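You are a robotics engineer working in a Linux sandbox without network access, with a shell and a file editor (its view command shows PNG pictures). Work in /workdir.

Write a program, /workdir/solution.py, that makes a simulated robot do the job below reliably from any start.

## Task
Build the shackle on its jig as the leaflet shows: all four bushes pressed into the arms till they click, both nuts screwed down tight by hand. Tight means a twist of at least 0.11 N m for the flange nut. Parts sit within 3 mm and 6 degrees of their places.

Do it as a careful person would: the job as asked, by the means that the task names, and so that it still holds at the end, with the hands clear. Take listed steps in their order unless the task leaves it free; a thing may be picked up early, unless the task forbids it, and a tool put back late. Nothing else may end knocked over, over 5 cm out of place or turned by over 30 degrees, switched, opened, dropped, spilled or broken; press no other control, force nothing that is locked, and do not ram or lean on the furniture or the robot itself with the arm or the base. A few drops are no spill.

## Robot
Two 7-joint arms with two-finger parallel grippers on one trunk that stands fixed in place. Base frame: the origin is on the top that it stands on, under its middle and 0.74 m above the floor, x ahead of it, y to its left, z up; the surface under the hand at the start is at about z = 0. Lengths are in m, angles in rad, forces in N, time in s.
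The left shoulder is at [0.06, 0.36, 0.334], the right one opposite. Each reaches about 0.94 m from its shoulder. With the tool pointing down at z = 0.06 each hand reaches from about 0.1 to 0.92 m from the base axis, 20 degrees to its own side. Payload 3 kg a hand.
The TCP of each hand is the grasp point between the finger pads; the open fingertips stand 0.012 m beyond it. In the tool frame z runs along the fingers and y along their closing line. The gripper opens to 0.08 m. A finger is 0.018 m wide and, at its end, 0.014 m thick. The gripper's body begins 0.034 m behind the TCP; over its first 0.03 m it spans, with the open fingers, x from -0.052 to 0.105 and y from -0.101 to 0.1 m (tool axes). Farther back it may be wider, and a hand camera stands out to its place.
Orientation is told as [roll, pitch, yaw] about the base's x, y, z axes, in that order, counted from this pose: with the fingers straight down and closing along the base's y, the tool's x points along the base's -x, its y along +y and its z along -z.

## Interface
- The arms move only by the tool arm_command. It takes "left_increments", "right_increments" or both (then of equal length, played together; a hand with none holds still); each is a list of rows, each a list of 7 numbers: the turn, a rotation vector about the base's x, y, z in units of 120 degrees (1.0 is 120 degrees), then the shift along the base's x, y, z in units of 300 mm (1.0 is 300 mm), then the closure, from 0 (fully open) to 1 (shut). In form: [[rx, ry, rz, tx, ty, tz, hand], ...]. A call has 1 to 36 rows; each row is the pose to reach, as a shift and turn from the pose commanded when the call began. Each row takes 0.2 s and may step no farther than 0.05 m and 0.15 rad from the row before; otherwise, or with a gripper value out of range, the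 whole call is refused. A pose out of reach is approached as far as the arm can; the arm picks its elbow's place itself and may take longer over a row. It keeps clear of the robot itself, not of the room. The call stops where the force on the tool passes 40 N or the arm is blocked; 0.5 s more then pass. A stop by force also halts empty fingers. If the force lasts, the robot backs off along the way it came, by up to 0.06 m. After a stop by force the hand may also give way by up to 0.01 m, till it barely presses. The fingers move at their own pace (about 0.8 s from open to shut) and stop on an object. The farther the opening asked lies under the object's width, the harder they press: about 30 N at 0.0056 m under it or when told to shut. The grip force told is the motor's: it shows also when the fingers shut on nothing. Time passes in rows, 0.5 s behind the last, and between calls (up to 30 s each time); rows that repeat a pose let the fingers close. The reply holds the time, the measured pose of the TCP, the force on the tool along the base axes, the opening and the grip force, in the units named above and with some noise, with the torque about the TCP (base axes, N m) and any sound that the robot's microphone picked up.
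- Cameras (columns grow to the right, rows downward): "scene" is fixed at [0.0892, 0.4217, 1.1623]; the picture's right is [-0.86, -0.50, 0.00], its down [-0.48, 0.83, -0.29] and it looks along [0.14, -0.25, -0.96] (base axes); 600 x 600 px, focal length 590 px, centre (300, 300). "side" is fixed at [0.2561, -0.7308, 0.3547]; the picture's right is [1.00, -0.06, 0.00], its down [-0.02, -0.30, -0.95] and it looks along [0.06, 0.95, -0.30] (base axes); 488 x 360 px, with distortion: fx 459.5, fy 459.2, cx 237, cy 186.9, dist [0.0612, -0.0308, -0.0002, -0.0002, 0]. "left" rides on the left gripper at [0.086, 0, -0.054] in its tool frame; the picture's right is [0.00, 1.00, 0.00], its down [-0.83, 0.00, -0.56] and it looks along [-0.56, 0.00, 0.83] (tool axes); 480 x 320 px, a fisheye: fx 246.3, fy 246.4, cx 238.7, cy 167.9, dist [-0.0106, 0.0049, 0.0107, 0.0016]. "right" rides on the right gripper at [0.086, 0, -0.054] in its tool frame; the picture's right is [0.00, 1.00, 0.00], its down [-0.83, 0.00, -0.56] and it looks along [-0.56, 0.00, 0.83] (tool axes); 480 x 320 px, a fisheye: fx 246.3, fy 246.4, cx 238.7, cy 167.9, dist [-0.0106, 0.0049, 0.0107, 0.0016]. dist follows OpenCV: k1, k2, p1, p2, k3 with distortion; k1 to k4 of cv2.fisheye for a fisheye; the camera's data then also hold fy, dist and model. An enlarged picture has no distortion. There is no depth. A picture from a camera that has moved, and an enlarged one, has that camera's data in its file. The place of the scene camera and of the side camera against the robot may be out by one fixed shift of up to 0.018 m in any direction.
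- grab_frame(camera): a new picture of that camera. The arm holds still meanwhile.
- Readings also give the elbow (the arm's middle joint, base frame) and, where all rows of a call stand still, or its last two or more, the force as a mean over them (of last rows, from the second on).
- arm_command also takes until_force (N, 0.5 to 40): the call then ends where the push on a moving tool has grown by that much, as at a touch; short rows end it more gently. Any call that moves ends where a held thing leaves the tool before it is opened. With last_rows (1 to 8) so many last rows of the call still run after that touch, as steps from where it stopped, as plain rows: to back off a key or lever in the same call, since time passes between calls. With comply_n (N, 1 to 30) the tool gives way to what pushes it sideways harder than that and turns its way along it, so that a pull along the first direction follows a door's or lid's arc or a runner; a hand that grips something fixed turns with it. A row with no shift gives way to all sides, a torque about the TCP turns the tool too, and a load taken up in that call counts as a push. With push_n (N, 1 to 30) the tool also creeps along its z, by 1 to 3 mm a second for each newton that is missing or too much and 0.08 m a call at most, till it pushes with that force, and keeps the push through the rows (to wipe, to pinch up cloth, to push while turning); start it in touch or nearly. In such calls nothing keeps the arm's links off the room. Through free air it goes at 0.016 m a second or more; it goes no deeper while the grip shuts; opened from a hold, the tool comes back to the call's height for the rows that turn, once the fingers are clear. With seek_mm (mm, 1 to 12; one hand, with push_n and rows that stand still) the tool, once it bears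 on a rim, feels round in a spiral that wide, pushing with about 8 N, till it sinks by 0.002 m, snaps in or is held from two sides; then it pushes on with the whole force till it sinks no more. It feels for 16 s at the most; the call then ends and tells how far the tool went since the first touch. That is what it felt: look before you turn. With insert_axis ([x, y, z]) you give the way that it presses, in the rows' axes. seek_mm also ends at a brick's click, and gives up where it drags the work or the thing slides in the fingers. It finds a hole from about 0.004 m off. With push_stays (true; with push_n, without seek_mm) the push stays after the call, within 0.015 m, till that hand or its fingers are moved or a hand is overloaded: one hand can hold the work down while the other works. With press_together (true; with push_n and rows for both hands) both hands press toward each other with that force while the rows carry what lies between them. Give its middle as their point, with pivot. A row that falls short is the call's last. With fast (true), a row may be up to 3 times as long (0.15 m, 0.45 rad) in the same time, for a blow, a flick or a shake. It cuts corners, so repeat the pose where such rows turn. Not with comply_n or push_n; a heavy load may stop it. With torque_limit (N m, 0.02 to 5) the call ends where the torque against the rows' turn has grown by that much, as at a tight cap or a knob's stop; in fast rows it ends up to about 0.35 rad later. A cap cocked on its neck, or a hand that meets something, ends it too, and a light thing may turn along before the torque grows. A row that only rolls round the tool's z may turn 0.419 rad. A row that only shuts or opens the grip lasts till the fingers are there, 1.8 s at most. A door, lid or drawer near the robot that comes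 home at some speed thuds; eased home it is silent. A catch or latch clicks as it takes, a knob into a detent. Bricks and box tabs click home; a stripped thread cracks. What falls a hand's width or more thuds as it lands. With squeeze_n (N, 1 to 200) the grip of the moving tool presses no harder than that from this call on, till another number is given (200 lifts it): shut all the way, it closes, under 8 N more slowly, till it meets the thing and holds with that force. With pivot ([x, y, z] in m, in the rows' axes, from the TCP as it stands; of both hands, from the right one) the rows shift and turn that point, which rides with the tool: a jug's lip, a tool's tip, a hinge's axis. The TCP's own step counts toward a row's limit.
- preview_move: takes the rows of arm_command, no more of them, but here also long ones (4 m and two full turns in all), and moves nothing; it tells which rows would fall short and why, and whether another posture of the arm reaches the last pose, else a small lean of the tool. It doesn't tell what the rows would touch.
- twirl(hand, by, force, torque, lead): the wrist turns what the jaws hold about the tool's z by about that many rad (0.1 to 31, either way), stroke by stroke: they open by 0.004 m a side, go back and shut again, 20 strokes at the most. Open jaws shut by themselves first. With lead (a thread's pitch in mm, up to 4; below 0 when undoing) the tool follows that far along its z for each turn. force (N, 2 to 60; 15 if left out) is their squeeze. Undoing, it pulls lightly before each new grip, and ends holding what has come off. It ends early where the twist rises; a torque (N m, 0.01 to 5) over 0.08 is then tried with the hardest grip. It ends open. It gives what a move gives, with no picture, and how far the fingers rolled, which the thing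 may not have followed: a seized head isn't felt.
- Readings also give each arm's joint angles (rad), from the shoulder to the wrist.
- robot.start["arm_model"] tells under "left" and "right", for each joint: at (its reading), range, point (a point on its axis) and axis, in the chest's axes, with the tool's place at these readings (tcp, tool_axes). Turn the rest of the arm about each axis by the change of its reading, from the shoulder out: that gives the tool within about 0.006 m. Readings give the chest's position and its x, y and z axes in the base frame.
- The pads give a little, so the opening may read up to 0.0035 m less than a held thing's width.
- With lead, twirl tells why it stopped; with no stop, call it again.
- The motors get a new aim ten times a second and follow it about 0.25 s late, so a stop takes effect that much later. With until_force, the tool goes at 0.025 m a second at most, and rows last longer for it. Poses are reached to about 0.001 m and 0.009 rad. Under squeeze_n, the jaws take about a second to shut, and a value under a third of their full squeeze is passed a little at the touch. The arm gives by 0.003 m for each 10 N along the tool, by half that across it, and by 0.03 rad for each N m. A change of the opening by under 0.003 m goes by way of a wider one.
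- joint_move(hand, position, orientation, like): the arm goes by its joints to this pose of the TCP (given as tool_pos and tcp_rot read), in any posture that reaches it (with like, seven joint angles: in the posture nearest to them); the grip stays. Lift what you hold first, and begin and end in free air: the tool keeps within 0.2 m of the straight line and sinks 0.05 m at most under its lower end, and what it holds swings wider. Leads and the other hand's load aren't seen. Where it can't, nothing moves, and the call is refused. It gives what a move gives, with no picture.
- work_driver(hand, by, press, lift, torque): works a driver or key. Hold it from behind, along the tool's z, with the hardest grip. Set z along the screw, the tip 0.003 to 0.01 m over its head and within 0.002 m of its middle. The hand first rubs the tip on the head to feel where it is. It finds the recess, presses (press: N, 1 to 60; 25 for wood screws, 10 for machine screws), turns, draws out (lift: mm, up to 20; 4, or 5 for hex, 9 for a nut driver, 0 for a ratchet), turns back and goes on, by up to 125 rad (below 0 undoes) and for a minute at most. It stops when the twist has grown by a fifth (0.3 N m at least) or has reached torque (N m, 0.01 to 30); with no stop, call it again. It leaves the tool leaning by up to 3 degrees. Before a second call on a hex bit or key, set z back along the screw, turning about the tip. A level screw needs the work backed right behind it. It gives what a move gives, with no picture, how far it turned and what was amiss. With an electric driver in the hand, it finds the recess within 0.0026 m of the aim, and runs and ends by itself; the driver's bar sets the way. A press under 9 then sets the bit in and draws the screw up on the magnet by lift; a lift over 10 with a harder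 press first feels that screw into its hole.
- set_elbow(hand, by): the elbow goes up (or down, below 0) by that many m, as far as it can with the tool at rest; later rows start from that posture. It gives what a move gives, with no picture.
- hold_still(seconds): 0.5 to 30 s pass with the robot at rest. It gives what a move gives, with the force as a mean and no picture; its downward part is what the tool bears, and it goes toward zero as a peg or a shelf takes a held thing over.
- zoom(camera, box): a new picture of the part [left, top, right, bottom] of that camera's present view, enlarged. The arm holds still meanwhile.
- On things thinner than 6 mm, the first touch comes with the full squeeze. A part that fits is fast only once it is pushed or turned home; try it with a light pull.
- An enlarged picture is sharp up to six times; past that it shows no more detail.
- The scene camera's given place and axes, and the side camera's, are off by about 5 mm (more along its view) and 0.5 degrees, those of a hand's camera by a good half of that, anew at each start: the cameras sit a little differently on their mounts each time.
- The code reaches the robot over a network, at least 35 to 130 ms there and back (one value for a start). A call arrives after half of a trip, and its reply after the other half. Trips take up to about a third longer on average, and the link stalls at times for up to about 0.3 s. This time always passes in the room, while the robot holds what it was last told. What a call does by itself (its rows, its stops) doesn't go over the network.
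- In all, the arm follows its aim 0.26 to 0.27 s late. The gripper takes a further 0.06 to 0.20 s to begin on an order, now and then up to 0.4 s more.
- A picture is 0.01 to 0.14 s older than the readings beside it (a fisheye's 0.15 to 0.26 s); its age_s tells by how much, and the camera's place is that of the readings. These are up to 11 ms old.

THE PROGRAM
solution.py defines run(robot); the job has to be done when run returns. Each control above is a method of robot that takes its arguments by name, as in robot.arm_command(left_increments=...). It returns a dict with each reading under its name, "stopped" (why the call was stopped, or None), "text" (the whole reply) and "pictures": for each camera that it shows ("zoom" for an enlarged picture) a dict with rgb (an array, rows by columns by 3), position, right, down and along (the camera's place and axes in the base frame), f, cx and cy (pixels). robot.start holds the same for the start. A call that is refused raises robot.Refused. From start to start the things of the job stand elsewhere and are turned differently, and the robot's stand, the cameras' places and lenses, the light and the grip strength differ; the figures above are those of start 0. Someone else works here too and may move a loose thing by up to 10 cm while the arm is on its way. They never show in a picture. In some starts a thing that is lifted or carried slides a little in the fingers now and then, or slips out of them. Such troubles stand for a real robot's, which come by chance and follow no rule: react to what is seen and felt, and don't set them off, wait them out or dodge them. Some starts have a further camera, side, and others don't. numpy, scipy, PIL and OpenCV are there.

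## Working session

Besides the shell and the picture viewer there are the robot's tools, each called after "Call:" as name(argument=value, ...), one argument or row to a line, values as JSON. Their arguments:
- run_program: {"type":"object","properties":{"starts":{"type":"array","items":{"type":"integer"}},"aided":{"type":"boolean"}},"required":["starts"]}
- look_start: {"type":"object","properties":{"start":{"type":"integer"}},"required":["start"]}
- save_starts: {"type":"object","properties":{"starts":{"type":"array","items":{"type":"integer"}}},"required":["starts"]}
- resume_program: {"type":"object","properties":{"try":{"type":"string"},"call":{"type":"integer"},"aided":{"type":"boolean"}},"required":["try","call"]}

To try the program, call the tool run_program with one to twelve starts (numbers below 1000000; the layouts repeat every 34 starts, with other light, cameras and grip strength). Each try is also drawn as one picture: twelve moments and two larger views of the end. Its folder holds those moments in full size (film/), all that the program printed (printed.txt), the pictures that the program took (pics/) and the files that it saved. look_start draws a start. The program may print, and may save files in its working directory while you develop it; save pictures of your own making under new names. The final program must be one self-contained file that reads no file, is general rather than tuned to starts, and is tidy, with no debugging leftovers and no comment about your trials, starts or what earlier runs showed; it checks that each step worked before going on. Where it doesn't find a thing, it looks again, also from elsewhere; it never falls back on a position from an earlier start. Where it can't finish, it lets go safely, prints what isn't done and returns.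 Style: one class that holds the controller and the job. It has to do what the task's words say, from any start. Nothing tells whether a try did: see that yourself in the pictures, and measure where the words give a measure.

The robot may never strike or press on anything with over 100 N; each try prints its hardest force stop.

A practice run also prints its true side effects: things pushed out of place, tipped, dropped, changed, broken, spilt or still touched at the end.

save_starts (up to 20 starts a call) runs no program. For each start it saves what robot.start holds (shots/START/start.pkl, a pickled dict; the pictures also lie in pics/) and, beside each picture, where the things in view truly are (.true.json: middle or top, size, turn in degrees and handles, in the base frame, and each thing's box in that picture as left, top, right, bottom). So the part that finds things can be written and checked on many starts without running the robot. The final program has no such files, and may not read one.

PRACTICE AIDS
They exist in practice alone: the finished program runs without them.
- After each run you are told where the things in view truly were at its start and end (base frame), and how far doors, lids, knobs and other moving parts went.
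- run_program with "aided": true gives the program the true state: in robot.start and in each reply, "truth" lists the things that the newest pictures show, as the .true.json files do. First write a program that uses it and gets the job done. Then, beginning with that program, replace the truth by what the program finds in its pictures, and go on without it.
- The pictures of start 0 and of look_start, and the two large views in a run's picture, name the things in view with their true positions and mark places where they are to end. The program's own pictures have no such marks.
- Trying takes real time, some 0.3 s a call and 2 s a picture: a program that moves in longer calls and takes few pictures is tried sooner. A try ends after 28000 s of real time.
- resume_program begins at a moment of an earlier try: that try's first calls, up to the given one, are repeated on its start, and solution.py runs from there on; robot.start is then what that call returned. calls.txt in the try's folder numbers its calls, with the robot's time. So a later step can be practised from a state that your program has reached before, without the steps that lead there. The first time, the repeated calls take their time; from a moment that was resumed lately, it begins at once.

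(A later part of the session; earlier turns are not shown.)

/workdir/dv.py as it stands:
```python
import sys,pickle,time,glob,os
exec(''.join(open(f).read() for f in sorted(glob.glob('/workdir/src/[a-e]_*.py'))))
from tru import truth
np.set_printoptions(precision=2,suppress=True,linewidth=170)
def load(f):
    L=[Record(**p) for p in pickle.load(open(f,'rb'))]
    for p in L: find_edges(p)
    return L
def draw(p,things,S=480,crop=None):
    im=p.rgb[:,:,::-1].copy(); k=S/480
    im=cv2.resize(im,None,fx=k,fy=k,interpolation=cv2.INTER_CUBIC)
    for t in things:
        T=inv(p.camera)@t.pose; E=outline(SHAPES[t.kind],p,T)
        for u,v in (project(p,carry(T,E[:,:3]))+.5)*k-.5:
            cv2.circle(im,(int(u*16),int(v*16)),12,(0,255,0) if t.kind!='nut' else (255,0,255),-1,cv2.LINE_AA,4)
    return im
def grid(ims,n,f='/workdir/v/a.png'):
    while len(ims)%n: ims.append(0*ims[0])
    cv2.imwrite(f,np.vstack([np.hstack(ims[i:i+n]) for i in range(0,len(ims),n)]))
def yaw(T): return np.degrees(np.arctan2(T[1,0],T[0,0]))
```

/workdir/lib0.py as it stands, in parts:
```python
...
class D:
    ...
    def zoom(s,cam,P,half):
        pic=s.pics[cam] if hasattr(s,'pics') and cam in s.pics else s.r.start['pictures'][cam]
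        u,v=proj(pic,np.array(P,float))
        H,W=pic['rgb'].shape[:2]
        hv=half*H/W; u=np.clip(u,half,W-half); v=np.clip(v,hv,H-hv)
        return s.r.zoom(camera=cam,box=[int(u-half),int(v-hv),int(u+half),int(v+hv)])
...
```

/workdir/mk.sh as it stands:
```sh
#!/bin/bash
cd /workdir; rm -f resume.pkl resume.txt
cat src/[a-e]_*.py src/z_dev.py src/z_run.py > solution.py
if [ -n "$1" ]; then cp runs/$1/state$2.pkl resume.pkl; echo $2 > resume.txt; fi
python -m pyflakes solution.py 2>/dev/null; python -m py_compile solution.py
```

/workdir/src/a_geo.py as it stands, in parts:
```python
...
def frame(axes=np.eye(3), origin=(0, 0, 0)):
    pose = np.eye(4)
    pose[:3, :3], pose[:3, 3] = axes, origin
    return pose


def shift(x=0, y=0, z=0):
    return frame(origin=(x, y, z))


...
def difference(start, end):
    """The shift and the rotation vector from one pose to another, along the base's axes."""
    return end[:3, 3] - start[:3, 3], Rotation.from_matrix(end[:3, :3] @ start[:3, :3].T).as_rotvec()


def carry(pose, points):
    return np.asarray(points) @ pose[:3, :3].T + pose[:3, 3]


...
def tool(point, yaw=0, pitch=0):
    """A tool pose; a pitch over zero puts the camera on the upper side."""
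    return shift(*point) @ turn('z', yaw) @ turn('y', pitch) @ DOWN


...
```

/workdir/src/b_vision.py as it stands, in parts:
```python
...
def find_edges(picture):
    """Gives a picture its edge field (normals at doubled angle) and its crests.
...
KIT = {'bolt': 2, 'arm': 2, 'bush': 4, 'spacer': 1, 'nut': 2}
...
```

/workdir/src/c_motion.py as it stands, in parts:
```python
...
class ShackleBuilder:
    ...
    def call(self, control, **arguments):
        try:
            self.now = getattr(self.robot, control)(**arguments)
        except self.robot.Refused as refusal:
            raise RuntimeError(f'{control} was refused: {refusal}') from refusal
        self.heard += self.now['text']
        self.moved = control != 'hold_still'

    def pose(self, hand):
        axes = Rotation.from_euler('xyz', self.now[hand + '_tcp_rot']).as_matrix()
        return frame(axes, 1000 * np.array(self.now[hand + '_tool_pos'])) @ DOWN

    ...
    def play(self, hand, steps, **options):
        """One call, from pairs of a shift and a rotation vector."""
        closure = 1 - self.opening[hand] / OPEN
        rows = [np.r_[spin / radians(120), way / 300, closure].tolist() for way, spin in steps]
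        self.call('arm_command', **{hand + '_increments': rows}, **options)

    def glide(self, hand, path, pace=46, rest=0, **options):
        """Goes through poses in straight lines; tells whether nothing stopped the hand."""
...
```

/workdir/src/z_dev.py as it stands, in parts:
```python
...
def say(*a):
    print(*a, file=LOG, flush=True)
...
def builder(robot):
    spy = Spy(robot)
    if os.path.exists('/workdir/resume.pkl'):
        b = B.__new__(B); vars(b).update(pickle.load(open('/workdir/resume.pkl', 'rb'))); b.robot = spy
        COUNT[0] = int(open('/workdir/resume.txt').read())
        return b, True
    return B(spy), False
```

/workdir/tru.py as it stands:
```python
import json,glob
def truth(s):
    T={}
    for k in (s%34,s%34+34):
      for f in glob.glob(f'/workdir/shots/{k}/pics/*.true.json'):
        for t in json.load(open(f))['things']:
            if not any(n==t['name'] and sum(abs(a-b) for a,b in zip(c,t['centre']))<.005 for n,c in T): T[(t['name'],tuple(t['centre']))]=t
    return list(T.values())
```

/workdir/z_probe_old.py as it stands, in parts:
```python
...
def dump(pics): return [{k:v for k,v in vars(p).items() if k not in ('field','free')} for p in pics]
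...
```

```bash
cd /workdir && cat runs/012_start8/log.txt runs/012_start28/log.txt; tail -22 runs/012_start8/texts.txt | cut -c1-330
```

```text
#90 t117 c7.7 calibrate [300.27 199.98   0.  ] lean0.0 yaw90.0 [ 0.4  -2.09  1.2 ] [0.1 0.1 0.1] [ 1.36 -2.88 -3.31] [ 0.1 -0.1 -0.1]
#90 t117 c7.7 find_loose_parts ji0:0.51 le63:0.42 sp0:0.48 bo0:0.46 ar0:0.58 ar0:0.57 sp0:0.56 nu0:0.63 nu0:0.63 bu0:0.57 bu0:0.55 bo0:0.54 bu0:0.49 bu0:0.47 bo0:0.47
checkpoint 90
#90 t117 c1.0 plan_pick right w12 tilt0 rel0 cost1.01
#95 t144 c0.0 inspect bolt [156.41 122.59   0.  ] lean0.0 yaw13.7 d[ 0.61 -0.66  0.  ] clear0.48
#95 t144 c0.5 plan_pick right w12 tilt0 rel0 cost0.20
#102 t151 c0.1 inspect bolt [156.82 122.56  -0.  ] lean0.1 yaw9.8 d[ 0.4  -0.06 -0.01] clear0.52
#102 t151 c0.7 plan_pick right w12 tilt0 rel0 cost0.20
#109 t160 c0.0 close_on bolt 11.7
checkpoint 110
#117 t174 c0.1 check_grip [-0.06 -0.02 -0.13] [ 0.  -0.5 -0. ] clear0.34
#122 t180 c0.9 put_on 8.602844148378852 F[ 0.  -0.3  0.6]
not seated
#85 t110 c7.7 calibrate [299.76  49.88  -0.  ] lean0.0 yaw90.0 [ 2.7  -2.85 -4.38] [ 0.1 -0.1  0.1] [ 3.44 -1.48  7.72] [-0.2 -0.2 -0.3]
#85 t110 c7.9 find_loose_parts ji0:0.56 le63:0.42 bo0:0.47 sp0:0.53 sp1:0.58 ar0:0.53 ar0:0.53 nu0:0.69 bu0:0.65 bu0:0.61 bo0:0.60 nu0:0.60 bu0:0.53 bo0:0.52 bu0:0.50
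checkpoint 85
#85 t110 c0.7 plan_pick right w12 tilt0 rel0 cost1.01
#92 t141 c0.1 inspect bolt [160.99 162.36  -0.  ] lean0.1 yaw6.9 d[ 0.25  0.19 -0.  ] clear0.50
#92 t141 c0.8 plan_pick right w12 tilt0 rel0 cost0.20
#99 t148 c0.1 inspect bolt [161.02 162.36  -0.01] lean0.2 yaw10.9 d[-0.    0.06 -0.01] clear0.51
#99 t148 c1.0 plan_pick right w12 tilt0 rel0 cost0.20
#109 t162 c0.0 close_on bolt 11.0
checkpoint 110
#117 t171 c0.1 check_grip [-0.07  0.01  0.05] [-0.  -0.4  0. ] clear0.09
#122 t178 c0.4 put_on 7.879712048118723 F[0.  0.3 0.6]
not seated
101 hold_still {'seconds': 0.5} 151.1 right [156.6 122.1 105.5] [0.2, 0.7, 0.6] 0.0222 
103 arm_command {'right_increments': 2} 153.0 right [156.8 122.3 104.5] [0.3, -0.5, -0.3] 0.0222 right joints allow a turn about the tool's z of: [0.873, -5.585]
104 arm_command {'right_increments': 2} 154.0 right [157.4 123.2 105.4] [0.2, -0.4, -0.8] 0.0222 right joints allow a turn about the tool's z of: [0.873, -5.585]
105 arm_command {'right_increments': 2} 155.0 right [157.5 121.6 104.4] [0.4, 0.1, -1.3] 0.0222 right joints allow a turn about the tool's z of: [0.873, -5.585]
106 arm_command {'right_increments': 2} 156.0 right [156.5 122.5 105.6] [-1.0, 0.1, 0.4] 0.0222 right joints allow a turn about the tool's z of: [0.873, -5.585]
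107 arm_command {'right_increments': 9, 'until_force': 6} 158.4 right [156.2 122.5  64.4] [0.0, 0.1, -0.2] 0.0222 right joints allow a turn about the tool's z of: [1.396, -5.585]
108 arm_command {'right_increments': 2} 159.3 right [156.7 122.6  64.8] [-1.0, -0.3, 0.5] 0.0222 right joints allow a turn about the tool's z of: [1.396, -5.585]
109 arm_command {'right_increments': 2} 160.5 right [157.2 122.9  64.8] [1.0, 0.5, -0.6] 0.0117 right joints allow a turn about the tool's z of: [1.396, -5.585]
110 arm_command {'right_increments': 4} 161.9 right [156.4 122.1 110.4] [-1.0, -0.1, -0.7] 0.0117 right joints allow a turn about the tool's z of: [0.873, -5.585]
111 arm_command {'right_increments': 27} 168.8 right [300.8 145.5 110.1] [0.4, -0.3, -1.3] 0.0117 right joints allow a turn about the tool's z of: [4.189, -2.793]
112 arm_command {'right_increments': 2} 169.7 right [300.7 144.1 109.3] [-0.1, 0.4, -1.9] 0.0117 right joints allow a turn about the tool's z of: [4.189, -2.793]
113 arm_command {'right_increments': 2} 170.7 right [299.1 144.4 109.9] [0.7, 0.3, -1.4] 0.0117 right joints allow a turn about the tool's z of: [4.189, -2.793]
114 arm_command {'right_increments': 2} 171.7 right [299.2 144.4 109.9] [-0.5, 0.0, -1.5] 0.0117 right joints allow a turn about the tool's z of: [4.189, -2.793]
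115 arm_command {'right_increments': 2} 172.7 right [299.1 144.5 109.5] [0.7, 0.4, -1.3] 0.0117 right joints allow a turn about the tool's z of: [4.189, -2.793]
116 hold_still {'seconds': 0.5} 173.7 right [299.1 144.5 109.6] [-0.1, -0.8, -0.2] 0.0117 
118 arm_command {'right_increments': 3} 175.1 right [299.3 144.3  88.5] [0.0, 1.4, -0.4] 0.0117 right joints allow a turn about the tool's z of: [4.189, -2.793]
119 arm_command {'right_increments': 2} 176.1 right [300.5 144.2  89.2] [-0.6, 0.4, -1.5] 0.0116 right joints allow a turn about the tool's z of: [4.189, -2.793]
120 arm_command {'right_increments': 2} 177.0 right [300.  145.2  87.9] [-0.1, 0.5, -1.3] 0.0116 right joints allow a turn about the tool's z of: [4.189, -2.793]
121 arm_command {'right_increments': 2} 178.0 right [299.8 143.5  88.3] [0.4, 0.2, -0.6] 0.0117 right joints allow a turn about the tool's z of: [4.189, -2.793]
122 arm_command {'right_increments': 9, 'until_force': 4} 179.7 right [299.4 143.2  84.7] [0.0, -0.3, 0.6] 0.0117 right joints allow a turn about the tool's z of: [4.189, -2.793] ; stopped in row 5 (right hand): the force on the tool changed by as much as was asked; the commanded pose now lies on the row's line, as far along as 
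123 arm_command {'right_increments': 2} 180.8 right [299.4 143.2  84.7] [0.4, 0.0, 0.3] 0.0225 right joints allow a turn about the tool's z of: [4.189, -2.793]
124 arm_command {'right_increments': 5} 182.4 right [298.6 143.  135.4] [0.2, 0.7, -0.5] 0.0225 right joints allow a turn about the tool's z of: [3.665, -2.793]
```

```bash
cd /workdir && cat >> dv.py <<'E'
def pic(run,n):
    d=pickle.load(open(f'/workdir/runs/{run}/pic{n}.pkl','rb')); p=Record(**d); p.rgb=cv2.imdecode(p.png,1); find_edges(p); p.things=[Record(**t) for t in p.things]; return p
E
cat > sh.py <<'E'
# sh.py run:n[r] ...  (r = raw, no overlay)
from dv import *
ims=[]; S=int(sys.argv[1]); cols=int(sys.argv[2])
for a in sys.argv[3:]:
    if ':' in a: run,a=a.split(':')
    p=pic(run,a.rstrip('r')); im=draw(p,[] if a[-1]=='r' else [t for t in p.things if t.kind in KIT or t.kind=='jig'],S); cv2.putText(im,a,(3,14),0,.5,(0,0,255)); ims.append(im)
grid(ims,cols)
E
python sh.py 400 3 012_start8:95r 102r 117r 012_start28:92r 99r 117r; grep -h "^122" runs/012_start8/texts.txt | cut -c150-
```

```text
 tool's z of: [4.189, -2.793] ; stopped in row 5 (right hand): the force on the tool changed by as much as was asked; the commanded pose now lies on the row's line, as far along as the tool got
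```

View /workdir/v/a.png

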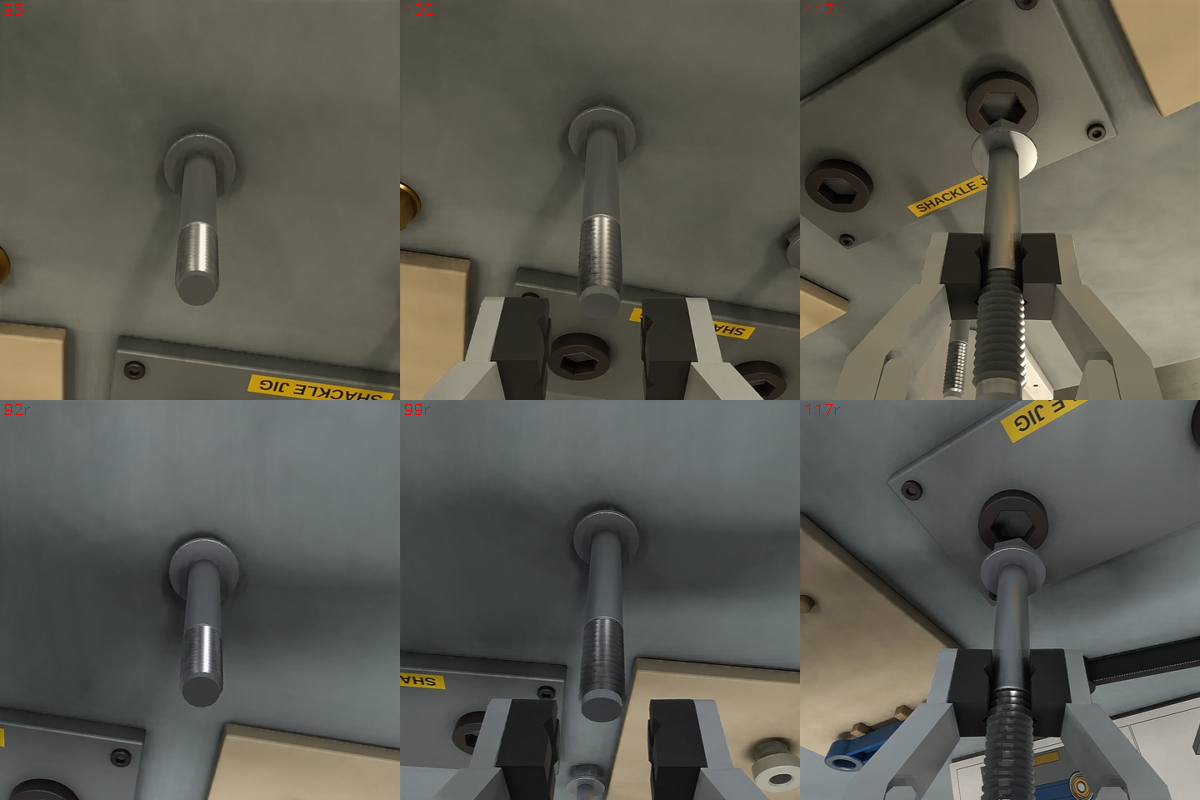

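```bash
cd /workdir && cp src/z_run.py z_run_main.py && cat > src/z_run.py <<'E'
def run(robot):
    b, resumed = builder(robot); b.now=robot.start; h='right'
    T=shift(300,144.4,150)@frame(b.pose(h)[:3,:3]); b.glide(h,[T],rest=1)
    def e(): a,s=difference(T,b.pose(h)); return np.r_[a,np.degrees(s)].round(2)
    Z=np.zeros(3)
    say('start',e())
    for i in range(3): b.call('hold_still',seconds=0.5); say('hold',e())
    for i in range(4): b.play(h,[(Z,Z)]); say('zero',e())
    for i in range(8): b.play(h,[(np.array((.3,0,0)),Z)]); say('x+.3',e())
    for i in range(8): b.play(h,[(np.array((-.3,0,0)),Z)]); say('x-.3',e())
    for i in range(5): b.play(h,[(np.array((0,.4,0)),Z)]); say('y+.4',e())
    for i in range(5): b.play(h,[(np.array((0,-.4,0)),Z)]); say('y-.4',e())
    for k in range(2):
        b.play(h,[(np.array((0,0,10.*i)),Z) for i in (1,2)]); say('up',e())
        for i in range(5): b.play(h,[(np.array((0,0,-2.*i)),Z) for i in (1,2)]); say('down4',e())
    b.play(h,[(np.array((0,0,10.*i)),Z) for i in (1,2)]); say('up',e())
    for i in range(5): b.play(h,[(np.array((0,0,-1.*i)),Z) for i in (1,2,3,4)],until_force=4); say('feel4',e())
    say(b.now['text'])
E
./mk.sh 012_start8 110
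```

```text
(no output)
```

Call:
resume_program(
  try="012_start8",
  call=110,
)

```text
start 8: the program ran to its end; ended at 209 s after 52 calls; force stops 0; side effects: sh bolt1 is still touched; picture: runs/013_start8/film.png
truly, at the start (base frame, m): shackle arm middle [0.352, 0.507, 0.027], turned -80.0 degrees; shackle arm middle [0.442, -0.03, 0.027], turned -87.0 degrees; shackle bolt middle [0.192, 0.238, 0.046], turned -108.0 degrees; shackle bolt middle [0.156, 0.123, 0.046], turned -14.0 degrees; twin spacer middle [0.397, 0.172, 0.011], turned 87.0 degrees; flanged bush middle [0.202, 0.582, 0.022], turned -59.0 degrees; flanged bush middle [0.187, 0.504, 0.022], turned -89.0 degrees; flanged bush middle [0.171, -0.057, 0.01], turned -107.0 degrees; flanged bush middle [0.308, -0.146, 0.022], turned 60.0 degrees; flange nut middle [0.38, 0.317, 0.007], turned 49.0 degrees; flange nut middle [0.221, 0.036, 0.007], turned -19.0 degrees; leaflet middle [0.625, 0.235, 0.133], turned -87.0 degrees; bolt kit board middle [0.281, 0.494, 0.01], turned -80.0 degrees; spacer kit board middle [0.37, -0.033, 0.01], turned -87.0 degrees
truly, at the end (base frame, m): shackle arm middle [0.352, 0.507, 0.027], turned -80.0 degrees; shackle arm middle [0.442, -0.03, 0.027], turned -87.0 degrees; shackle bolt middle [0.192, 0.238, 0.046], turned -108.0 degrees; shackle bolt middle [0.301, 0.145, 0.131], turned -14.0 degrees; twin spacer middle [0.397, 0.172, 0.011], turned 87.0 degrees; flanged bush middle [0.202, 0.582, 0.022], turned -59.0 degrees; flanged bush middle [0.187, 0.504, 0.022], turned -89.0 degrees; flanged bush middle [0.171, -0.057, 0.01], turned -107.0 degrees; flanged bush middle [0.308, -0.146, 0.022], turned 60.0 degrees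; flange nut middle [0.38, 0.317, 0.007], turned 49.0 degrees; flange nut middle [0.221, 0.036, 0.007], turned -19.0 degrees; spacer kit board middle [0.37, -0.033, 0.01], turned -87.0 degrees; leaflet middle [0.625, 0.235, 0.133], turned -87.0 degrees; bolt kit board middle [0.281, 0.494, 0.01], turned -80.0 degrees
```

```bash
cd /workdir && head -60 runs/013_start8/log.txt | cut -c1-120
```

```text
start [ 0.9  0.4 -0.3  0.   0.   0. ]
hold [ 0.6  0.5 -0.4  0.   0.   0. ]
hold [ 0.6  0.5 -0.4  0.   0.   0. ]
hold [ 0.6  0.5 -0.4  0.   0.   0. ]
zero [ 0.6  0.5 -0.4  0.   0.   0. ]
zero [ 0.6  0.5 -0.4  0.   0.   0. ]
zero [ 0.6  0.5 -0.4  0.   0.   0. ]
zero [ 0.6  0.5 -0.4  0.   0.   0. ]
x+.3 [ 0.6  0.5 -0.4  0.   0.   0. ]
x+.3 [1.4 1.  0.3 0.  0.  0. ]
x+.3 [2.3 1.3 0.2 0.  0.  0. ]
x+.3 [2.2 1.3 0.  0.  0.  0. ]
x+.3 [ 2.2  1.3 -0.1  0.   0.   0. ]
x+.3 [ 2.2  1.3 -0.1  0.   0.   0. ]
x+.3 [2.7 0.5 0.7 0.  0.  0. ]
x+.3 [ 2.8  0.5 -0.9  0.   0.   0. ]
x-.3 [ 2.8  0.6 -0.7  0.   0.   0. ]
x-.3 [2.1 1.2 0.  0.  0.  0. ]
x-.3 [ 2.2  1.1 -0.1  0.   0.   0. ]
x-.3 [2.2 1.1 0.  0.  0.  0. ]
x-.3 [2.1 1.1 0.  0.  0.  0. ]
x-.3 [0.6 1.5 0.6 0.  0.  0. ]
x-.3 [0.9 1.4 0.1 0.  0.  0. ]
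x-.3 [0.9 1.4 0.1 0.  0.  0. ]
y+.4 [0.9 1.4 0.1 0.  0.  0. ]
y+.4 [ 0.1  2.3 -0.4  0.   0.   0. ]
y+.4 [ 0.1  2.2 -0.3  0.   0.   0. ]
y+.4 [ 1.   3.  -0.6  0.   0.   0. ]
y+.4 [ 0.   2.3 -1.1  0.   0.   0. ]
y-.4 [ 0.1  2.4 -0.3  0.   0.   0. ]
y-.4 [ 0.7  1.3 -0.5  0.   0.   0. ]
y-.4 [ 0.7  1.4 -0.3  0.   0.   0. ]
y-.4 [ 0.7  1.4 -0.4  0.   0.   0. ]
y-.4 [-0.3  0.9  0.3  0.   0.   0. ]
up [-0.6  0.5 20.2  0.   0.   0. ]
down4 [-0.1  1.1 16.9  0.   0.   0. ]
down4 [ 0.9  1.8 12.5  0.   0.   0. ]
down4 [0.4 1.2 8.4 0.  0.  0. ]
down4 [0.6 1.4 4.5 0.  0.  0. ]
down4 [0.5 1.4 0.1 0.  0.  0. ]
up [ 0.2  1.1 20.1  0.   0.   0. ]
down4 [-0.5  0.3 17.1  0.   0.   0. ]
down4 [-0.7  0.5 12.6  0.   0.   0. ]
down4 [0.1 1.2 8.1 0.  0.  0. ]
down4 [-0.4  1.   3.9  0.   0.   0. ]
down4 [ 0.1  0.1 -0.3  0.   0.   0. ]
up [ 0.1 -0.3 20.1  0.   0.   0. ]
feel4 [ 0.3  0.1 16.2  0.   0.   0. ]
feel4 [ 0.9  1.2 11.8  0.   0.   0. ]
feel4 [0.5 0.7 8.2 0.  0.  0. ]
feel4 [0.6 1.  4.  0.  0.  0. ]
feel4 [0.5 0.9 0.3 0.  0.  0. ]
time: 209.4
left_tool_pos: [0.2578, 0.6612, 0.3808]
left_tcp_rot: [0.0, 0.007, 0.6]
left_ft_force: [-0.6, -0.1, -0.3]
left_wrist_torque: [-0.04, -0.01, -0.02]
left_gripper_width: 0.0798
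left_finger_force: 0.2
left_joint angles: [-0.29, -0.749, -0.572, 2.512, -0.391, 1.319, -0.026]
```

```bash
cd /workdir && ls runs/013_start8 | head -20; sed -n 118,122p runs/013_start8/calls.txt | cut -c1-250; tail -12 runs/013_start8/log.txt | cut -c1-200; python - <<'E'
from dv import *
import json
for f in sorted(glob.glob('runs/012_start8/pics/*zoom*.json'))[-3:]: print(open(f).read()[:600].replace('\n','').replace('  ',''))
for n in (95,102,117): print(pic('012_start8',n).tool[:3].round(4).tolist())
E
```

```text
calls.txt
film
film.png
log.txt
printed.txt
solution.py
texts.txt
118 169.3 s arm_command
119 170.1 s arm_command
120 170.8 s arm_command
121 171.6 s arm_command
122 172.4 s arm_command
left_elbow: [-0.1108, 0.3537, 0.6112]
right_tool_pos: [0.3005, 0.1453, 0.1503]
right_tcp_rot: [0.003, -0.005, 0.171]
right_ft_force: [-0.4, -0.1, -1.1]
right_wrist_torque: [0.02, 0.03, -0.01]
right_gripper_width: 0.0112
right_finger_force: 21.8
right_joint angles: [1.002, 0.3, 0.124, 2.19, -0.065, 0.648, 1.002]
right_elbow: [0.145, -0.2092, 0.6096]
right joints allow a turn about the tool's z of: [1.222, -5.236]
chest position: [-0.0003, 0.0001, 0.334]
chest axes: [[1.0, 0.0, 0.0], [0.0, 1.0, 0.0], [0.0, 0.0, 1.0]]
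{"position": [0.071, 0.1088, 0.2193], "right": [-0.1712, 0.9852, -0.0015], "down": [0.8161, 0.1426, 0.5601], "along": [0.552, 0.0948, -0.8284], "f": 709.0, "cx": 243.9, "cy": 335.7, "age_s": 0.208}
{"position": [0.0727, 0.1019, 0.1597], "right": [-0.2402, 0.9708, 0.0], "down": [0.8022, 0.1985, 0.5631], "along": [0.5466, 0.1352, -0.8264], "f": 516.8, "cx": 244.6, "cy": 193.9, "age_s": 0.198}
{"position": [0.3739, 0.1027, 0.1638], "right": [-0.4951, -0.8688, 0.006], "down": [-0.7187, 0.4135, 0.559], "along": [-0.4882, 0.2725, -0.8291], "f": 411.9, "cx": 250.3, "cy": 149.5, "age_s": 0.205}
[[-0.9851, -0.1721, -0.0026, 155.6], [-0.1721, 0.9851, -0.0025, 123.0], [0.003, -0.002, -1.0, 165.1]]
[[-0.9709, -0.2396, 0.0005, 156.6], [-0.2396, 0.9709, -0.0019, 122.1], [-0.0, -0.002, -1.0, 105.5]]
[[0.8685, -0.4957, -0.0009, 299.1], [-0.4957, -0.8685, -0.0076, 144.5], [0.003, 0.007, -1.0, 109.6]]
```

```bash
cd /workdir && cat > src/z_run.py <<'E'
def run(robot):
    b, resumed = builder(robot); b.now=robot.start; h='right'
    T=shift(300,144.4,120)@frame(b.pose(h)[:3,:3]); b.glide(h,[T],rest=1)
    Z=np.zeros(3); spot=carry(b.jig,(-55.6,0,19.85)); first=None
    for i in range(12):
        if i: b.play(h,[(np.array((.3,0,0) if i<8 else (0,0,-1.)),Z)])
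        b.call('hold_still',seconds=0.5)
        z=robot.zoom(camera=h,box=[199,110,279,190])['pictures']['zoom']; g=z['rgb'].astype('f4').mean(2); g[300:]=g[:300].mean()
        if first is None: first=g
        pickle.dump((z,b.now[h+'_tool_pos'],b.now[h+'_tcp_rot']),open(f'z{i}.pkl','wb'))
        say(difference(T,b.pose(h))[0],b.now[h+'_tcp_rot'],b.now[h+'_joint angles'],z['position'],z['along'])
E
./mk.sh 012_start8 110
```

```text
(no output)
```

Call:
resume_program(
  try="012_start8",
  call=110,
)

```text
start 8: the program ran to its end; ended at 185 s after 36 calls; force stops 0; side effects: sh bolt1 is still touched; picture: runs/014_start8/film.png
truly, at the start (base frame, m): shackle arm middle [0.352, 0.507, 0.027], turned -80.0 degrees; shackle arm middle [0.442, -0.03, 0.027], turned -87.0 degrees; shackle bolt middle [0.192, 0.238, 0.046], turned -108.0 degrees; shackle bolt middle [0.156, 0.123, 0.046], turned -14.0 degrees; twin spacer middle [0.397, 0.172, 0.011], turned 87.0 degrees; flanged bush middle [0.202, 0.582, 0.022], turned -59.0 degrees; flanged bush middle [0.187, 0.504, 0.022], turned -89.0 degrees; flanged bush middle [0.171, -0.057, 0.01], turned -107.0 degrees; flanged bush middle [0.308, -0.146, 0.022], turned 60.0 degrees; flange nut middle [0.38, 0.317, 0.007], turned 49.0 degrees; flange nut middle [0.221, 0.036, 0.007], turned -19.0 degrees; leaflet middle [0.625, 0.235, 0.133], turned -87.0 degrees; bolt kit board middle [0.281, 0.494, 0.01], turned -80.0 degrees; spacer kit board middle [0.37, -0.033, 0.01], turned -87.0 degrees
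truly, at the end (base frame, m): shackle arm middle [0.352, 0.507, 0.027], turned -80.0 degrees; shackle arm middle [0.442, -0.03, 0.027], turned -87.0 degrees; shackle bolt middle [0.192, 0.238, 0.046], turned -108.0 degrees; shackle bolt middle [0.302, 0.146, 0.097], turned -14.0 degrees; twin spacer middle [0.397, 0.172, 0.011], turned 87.0 degrees; flanged bush middle [0.202, 0.582, 0.022], turned -59.0 degrees; flanged bush middle [0.187, 0.504, 0.022], turned -89.0 degrees; flanged bush middle [0.171, -0.057, 0.01], turned -107.0 degrees; flanged bush middle [0.308, -0.146, 0.022], turned 60.0 degrees; flange nut middle [0.38, 0.317, 0.007], turned 49.0 degrees; flange nut middle [0.221, 0.036, 0.007], turned -19.0 degrees; spacer kit board middle [0.37, -0.033, 0.01], turned -87.0 degrees; leaflet middle [0.625, 0.235, 0.133], turned -87.0 degrees; bolt kit board middle [0.281, 0.494, 0.01], turned -80.0 degrees
```

```bash
cd /workdir && cat runs/014_start8/log.txt | cut -c1-170; python - <<'E'
from dv import *
Z=[pickle.load(open(f'runs/014_start8/z{i}.pkl','rb')) for i in range(12)]
g=lambda z:z['rgb'].astype('f4').mean(2)
t=g(Z[0][0]); print(Z[0][0]['f'])
for z,p,r in Z:
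    m=cv2.matchTemplate(g(z),t[60:200,40:150],cv2.TM_CCOEFF_NORMED); print(np.subtract(cv2.minMaxLoc(m)[3],(40,60)),round(m.max(),2),end='; ')
grid([Z[0][0]['rgb'][:,:,::-1],Z[7][0]['rgb'][:,:,::-1]],2)
E
```

```text
[ 0.4  0.3 -0.4] [0.003, -0.001, 0.171] [1.009, 0.363, 0.113, 2.194, -0.072, 0.585, 1.005] [0.22 0.13 0.17] [ 0.56  0.1  -0.83]
[1.2 0.7 0.1] [0.003, -0.001, 0.171] [1.009, 0.365, 0.113, 2.19, -0.072, 0.586, 1.004] [0.22 0.13 0.17] [ 0.56  0.1  -0.83]
[1.2 0.7 0.1] [0.003, -0.001, 0.171] [1.009, 0.365, 0.113, 2.19, -0.072, 0.586, 1.004] [0.22 0.13 0.17] [ 0.56  0.1  -0.83]
[1.2 0.7 0.1] [0.003, -0.001, 0.171] [1.009, 0.365, 0.113, 2.19, -0.072, 0.586, 1.004] [0.22 0.13 0.17] [ 0.56  0.1  -0.83]
[1.2 0.7 0.1] [0.003, -0.001, 0.171] [1.009, 0.365, 0.113, 2.19, -0.072, 0.586, 1.004] [0.22 0.13 0.17] [ 0.56  0.1  -0.83]
[ 2.   1.2 -0.1] [0.003, -0.001, 0.171] [1.009, 0.367, 0.113, 2.187, -0.072, 0.586, 1.004] [0.22 0.13 0.17] [ 0.56  0.1  -0.83]
[2.7 1.9 0.4] [0.003, -0.001, 0.171] [1.007, 0.368, 0.113, 2.183, -0.072, 0.59, 1.002] [0.22 0.13 0.17] [ 0.56  0.1  -0.83]
[2.7 1.9 0.4] [0.003, -0.001, 0.171] [1.007, 0.368, 0.113, 2.183, -0.072, 0.59, 1.002] [0.22 0.13 0.17] [ 0.56  0.1  -0.83]
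[ 2.7  1.7 -0.8] [0.003, -0.001, 0.171] [1.009, 0.37, 0.113, 2.183, -0.073, 0.586, 1.002] [0.22 0.13 0.17] [ 0.56  0.1  -0.83]
[ 2.9  1.7 -2.4] [0.003, -0.001, 0.171] [1.009, 0.374, 0.112, 2.183, -0.073, 0.583, 1.004] [0.22 0.13 0.17] [ 0.56  0.1  -0.83]
[ 2.9  1.7 -2.8] [0.003, -0.001, 0.171] [1.009, 0.374, 0.112, 2.183, -0.073, 0.583, 1.004] [0.22 0.13 0.17] [ 0.56  0.1  -0.83]
[ 2.5  1.1 -3.9] [0.003, -0.001, 0.171] [1.009, 0.375, 0.112, 2.187, -0.073, 0.579, 1.004] [0.22 0.13 0.17] [ 0.56  0.1  -0.83]
1435.9
[0 0] 1.0; [-4 -8] 1.0; [-4 -8] 1.0; [-4 -8] 1.0; [-4 -8] 1.0; [ -8 -14] 1.0; [-12 -23] 1.0; [-12 -23] 1.0; [-12 -19] 1.0; [-13 -13] 1.0; [-13 -12] 1.0; [-9 -4] 1.0; 
```

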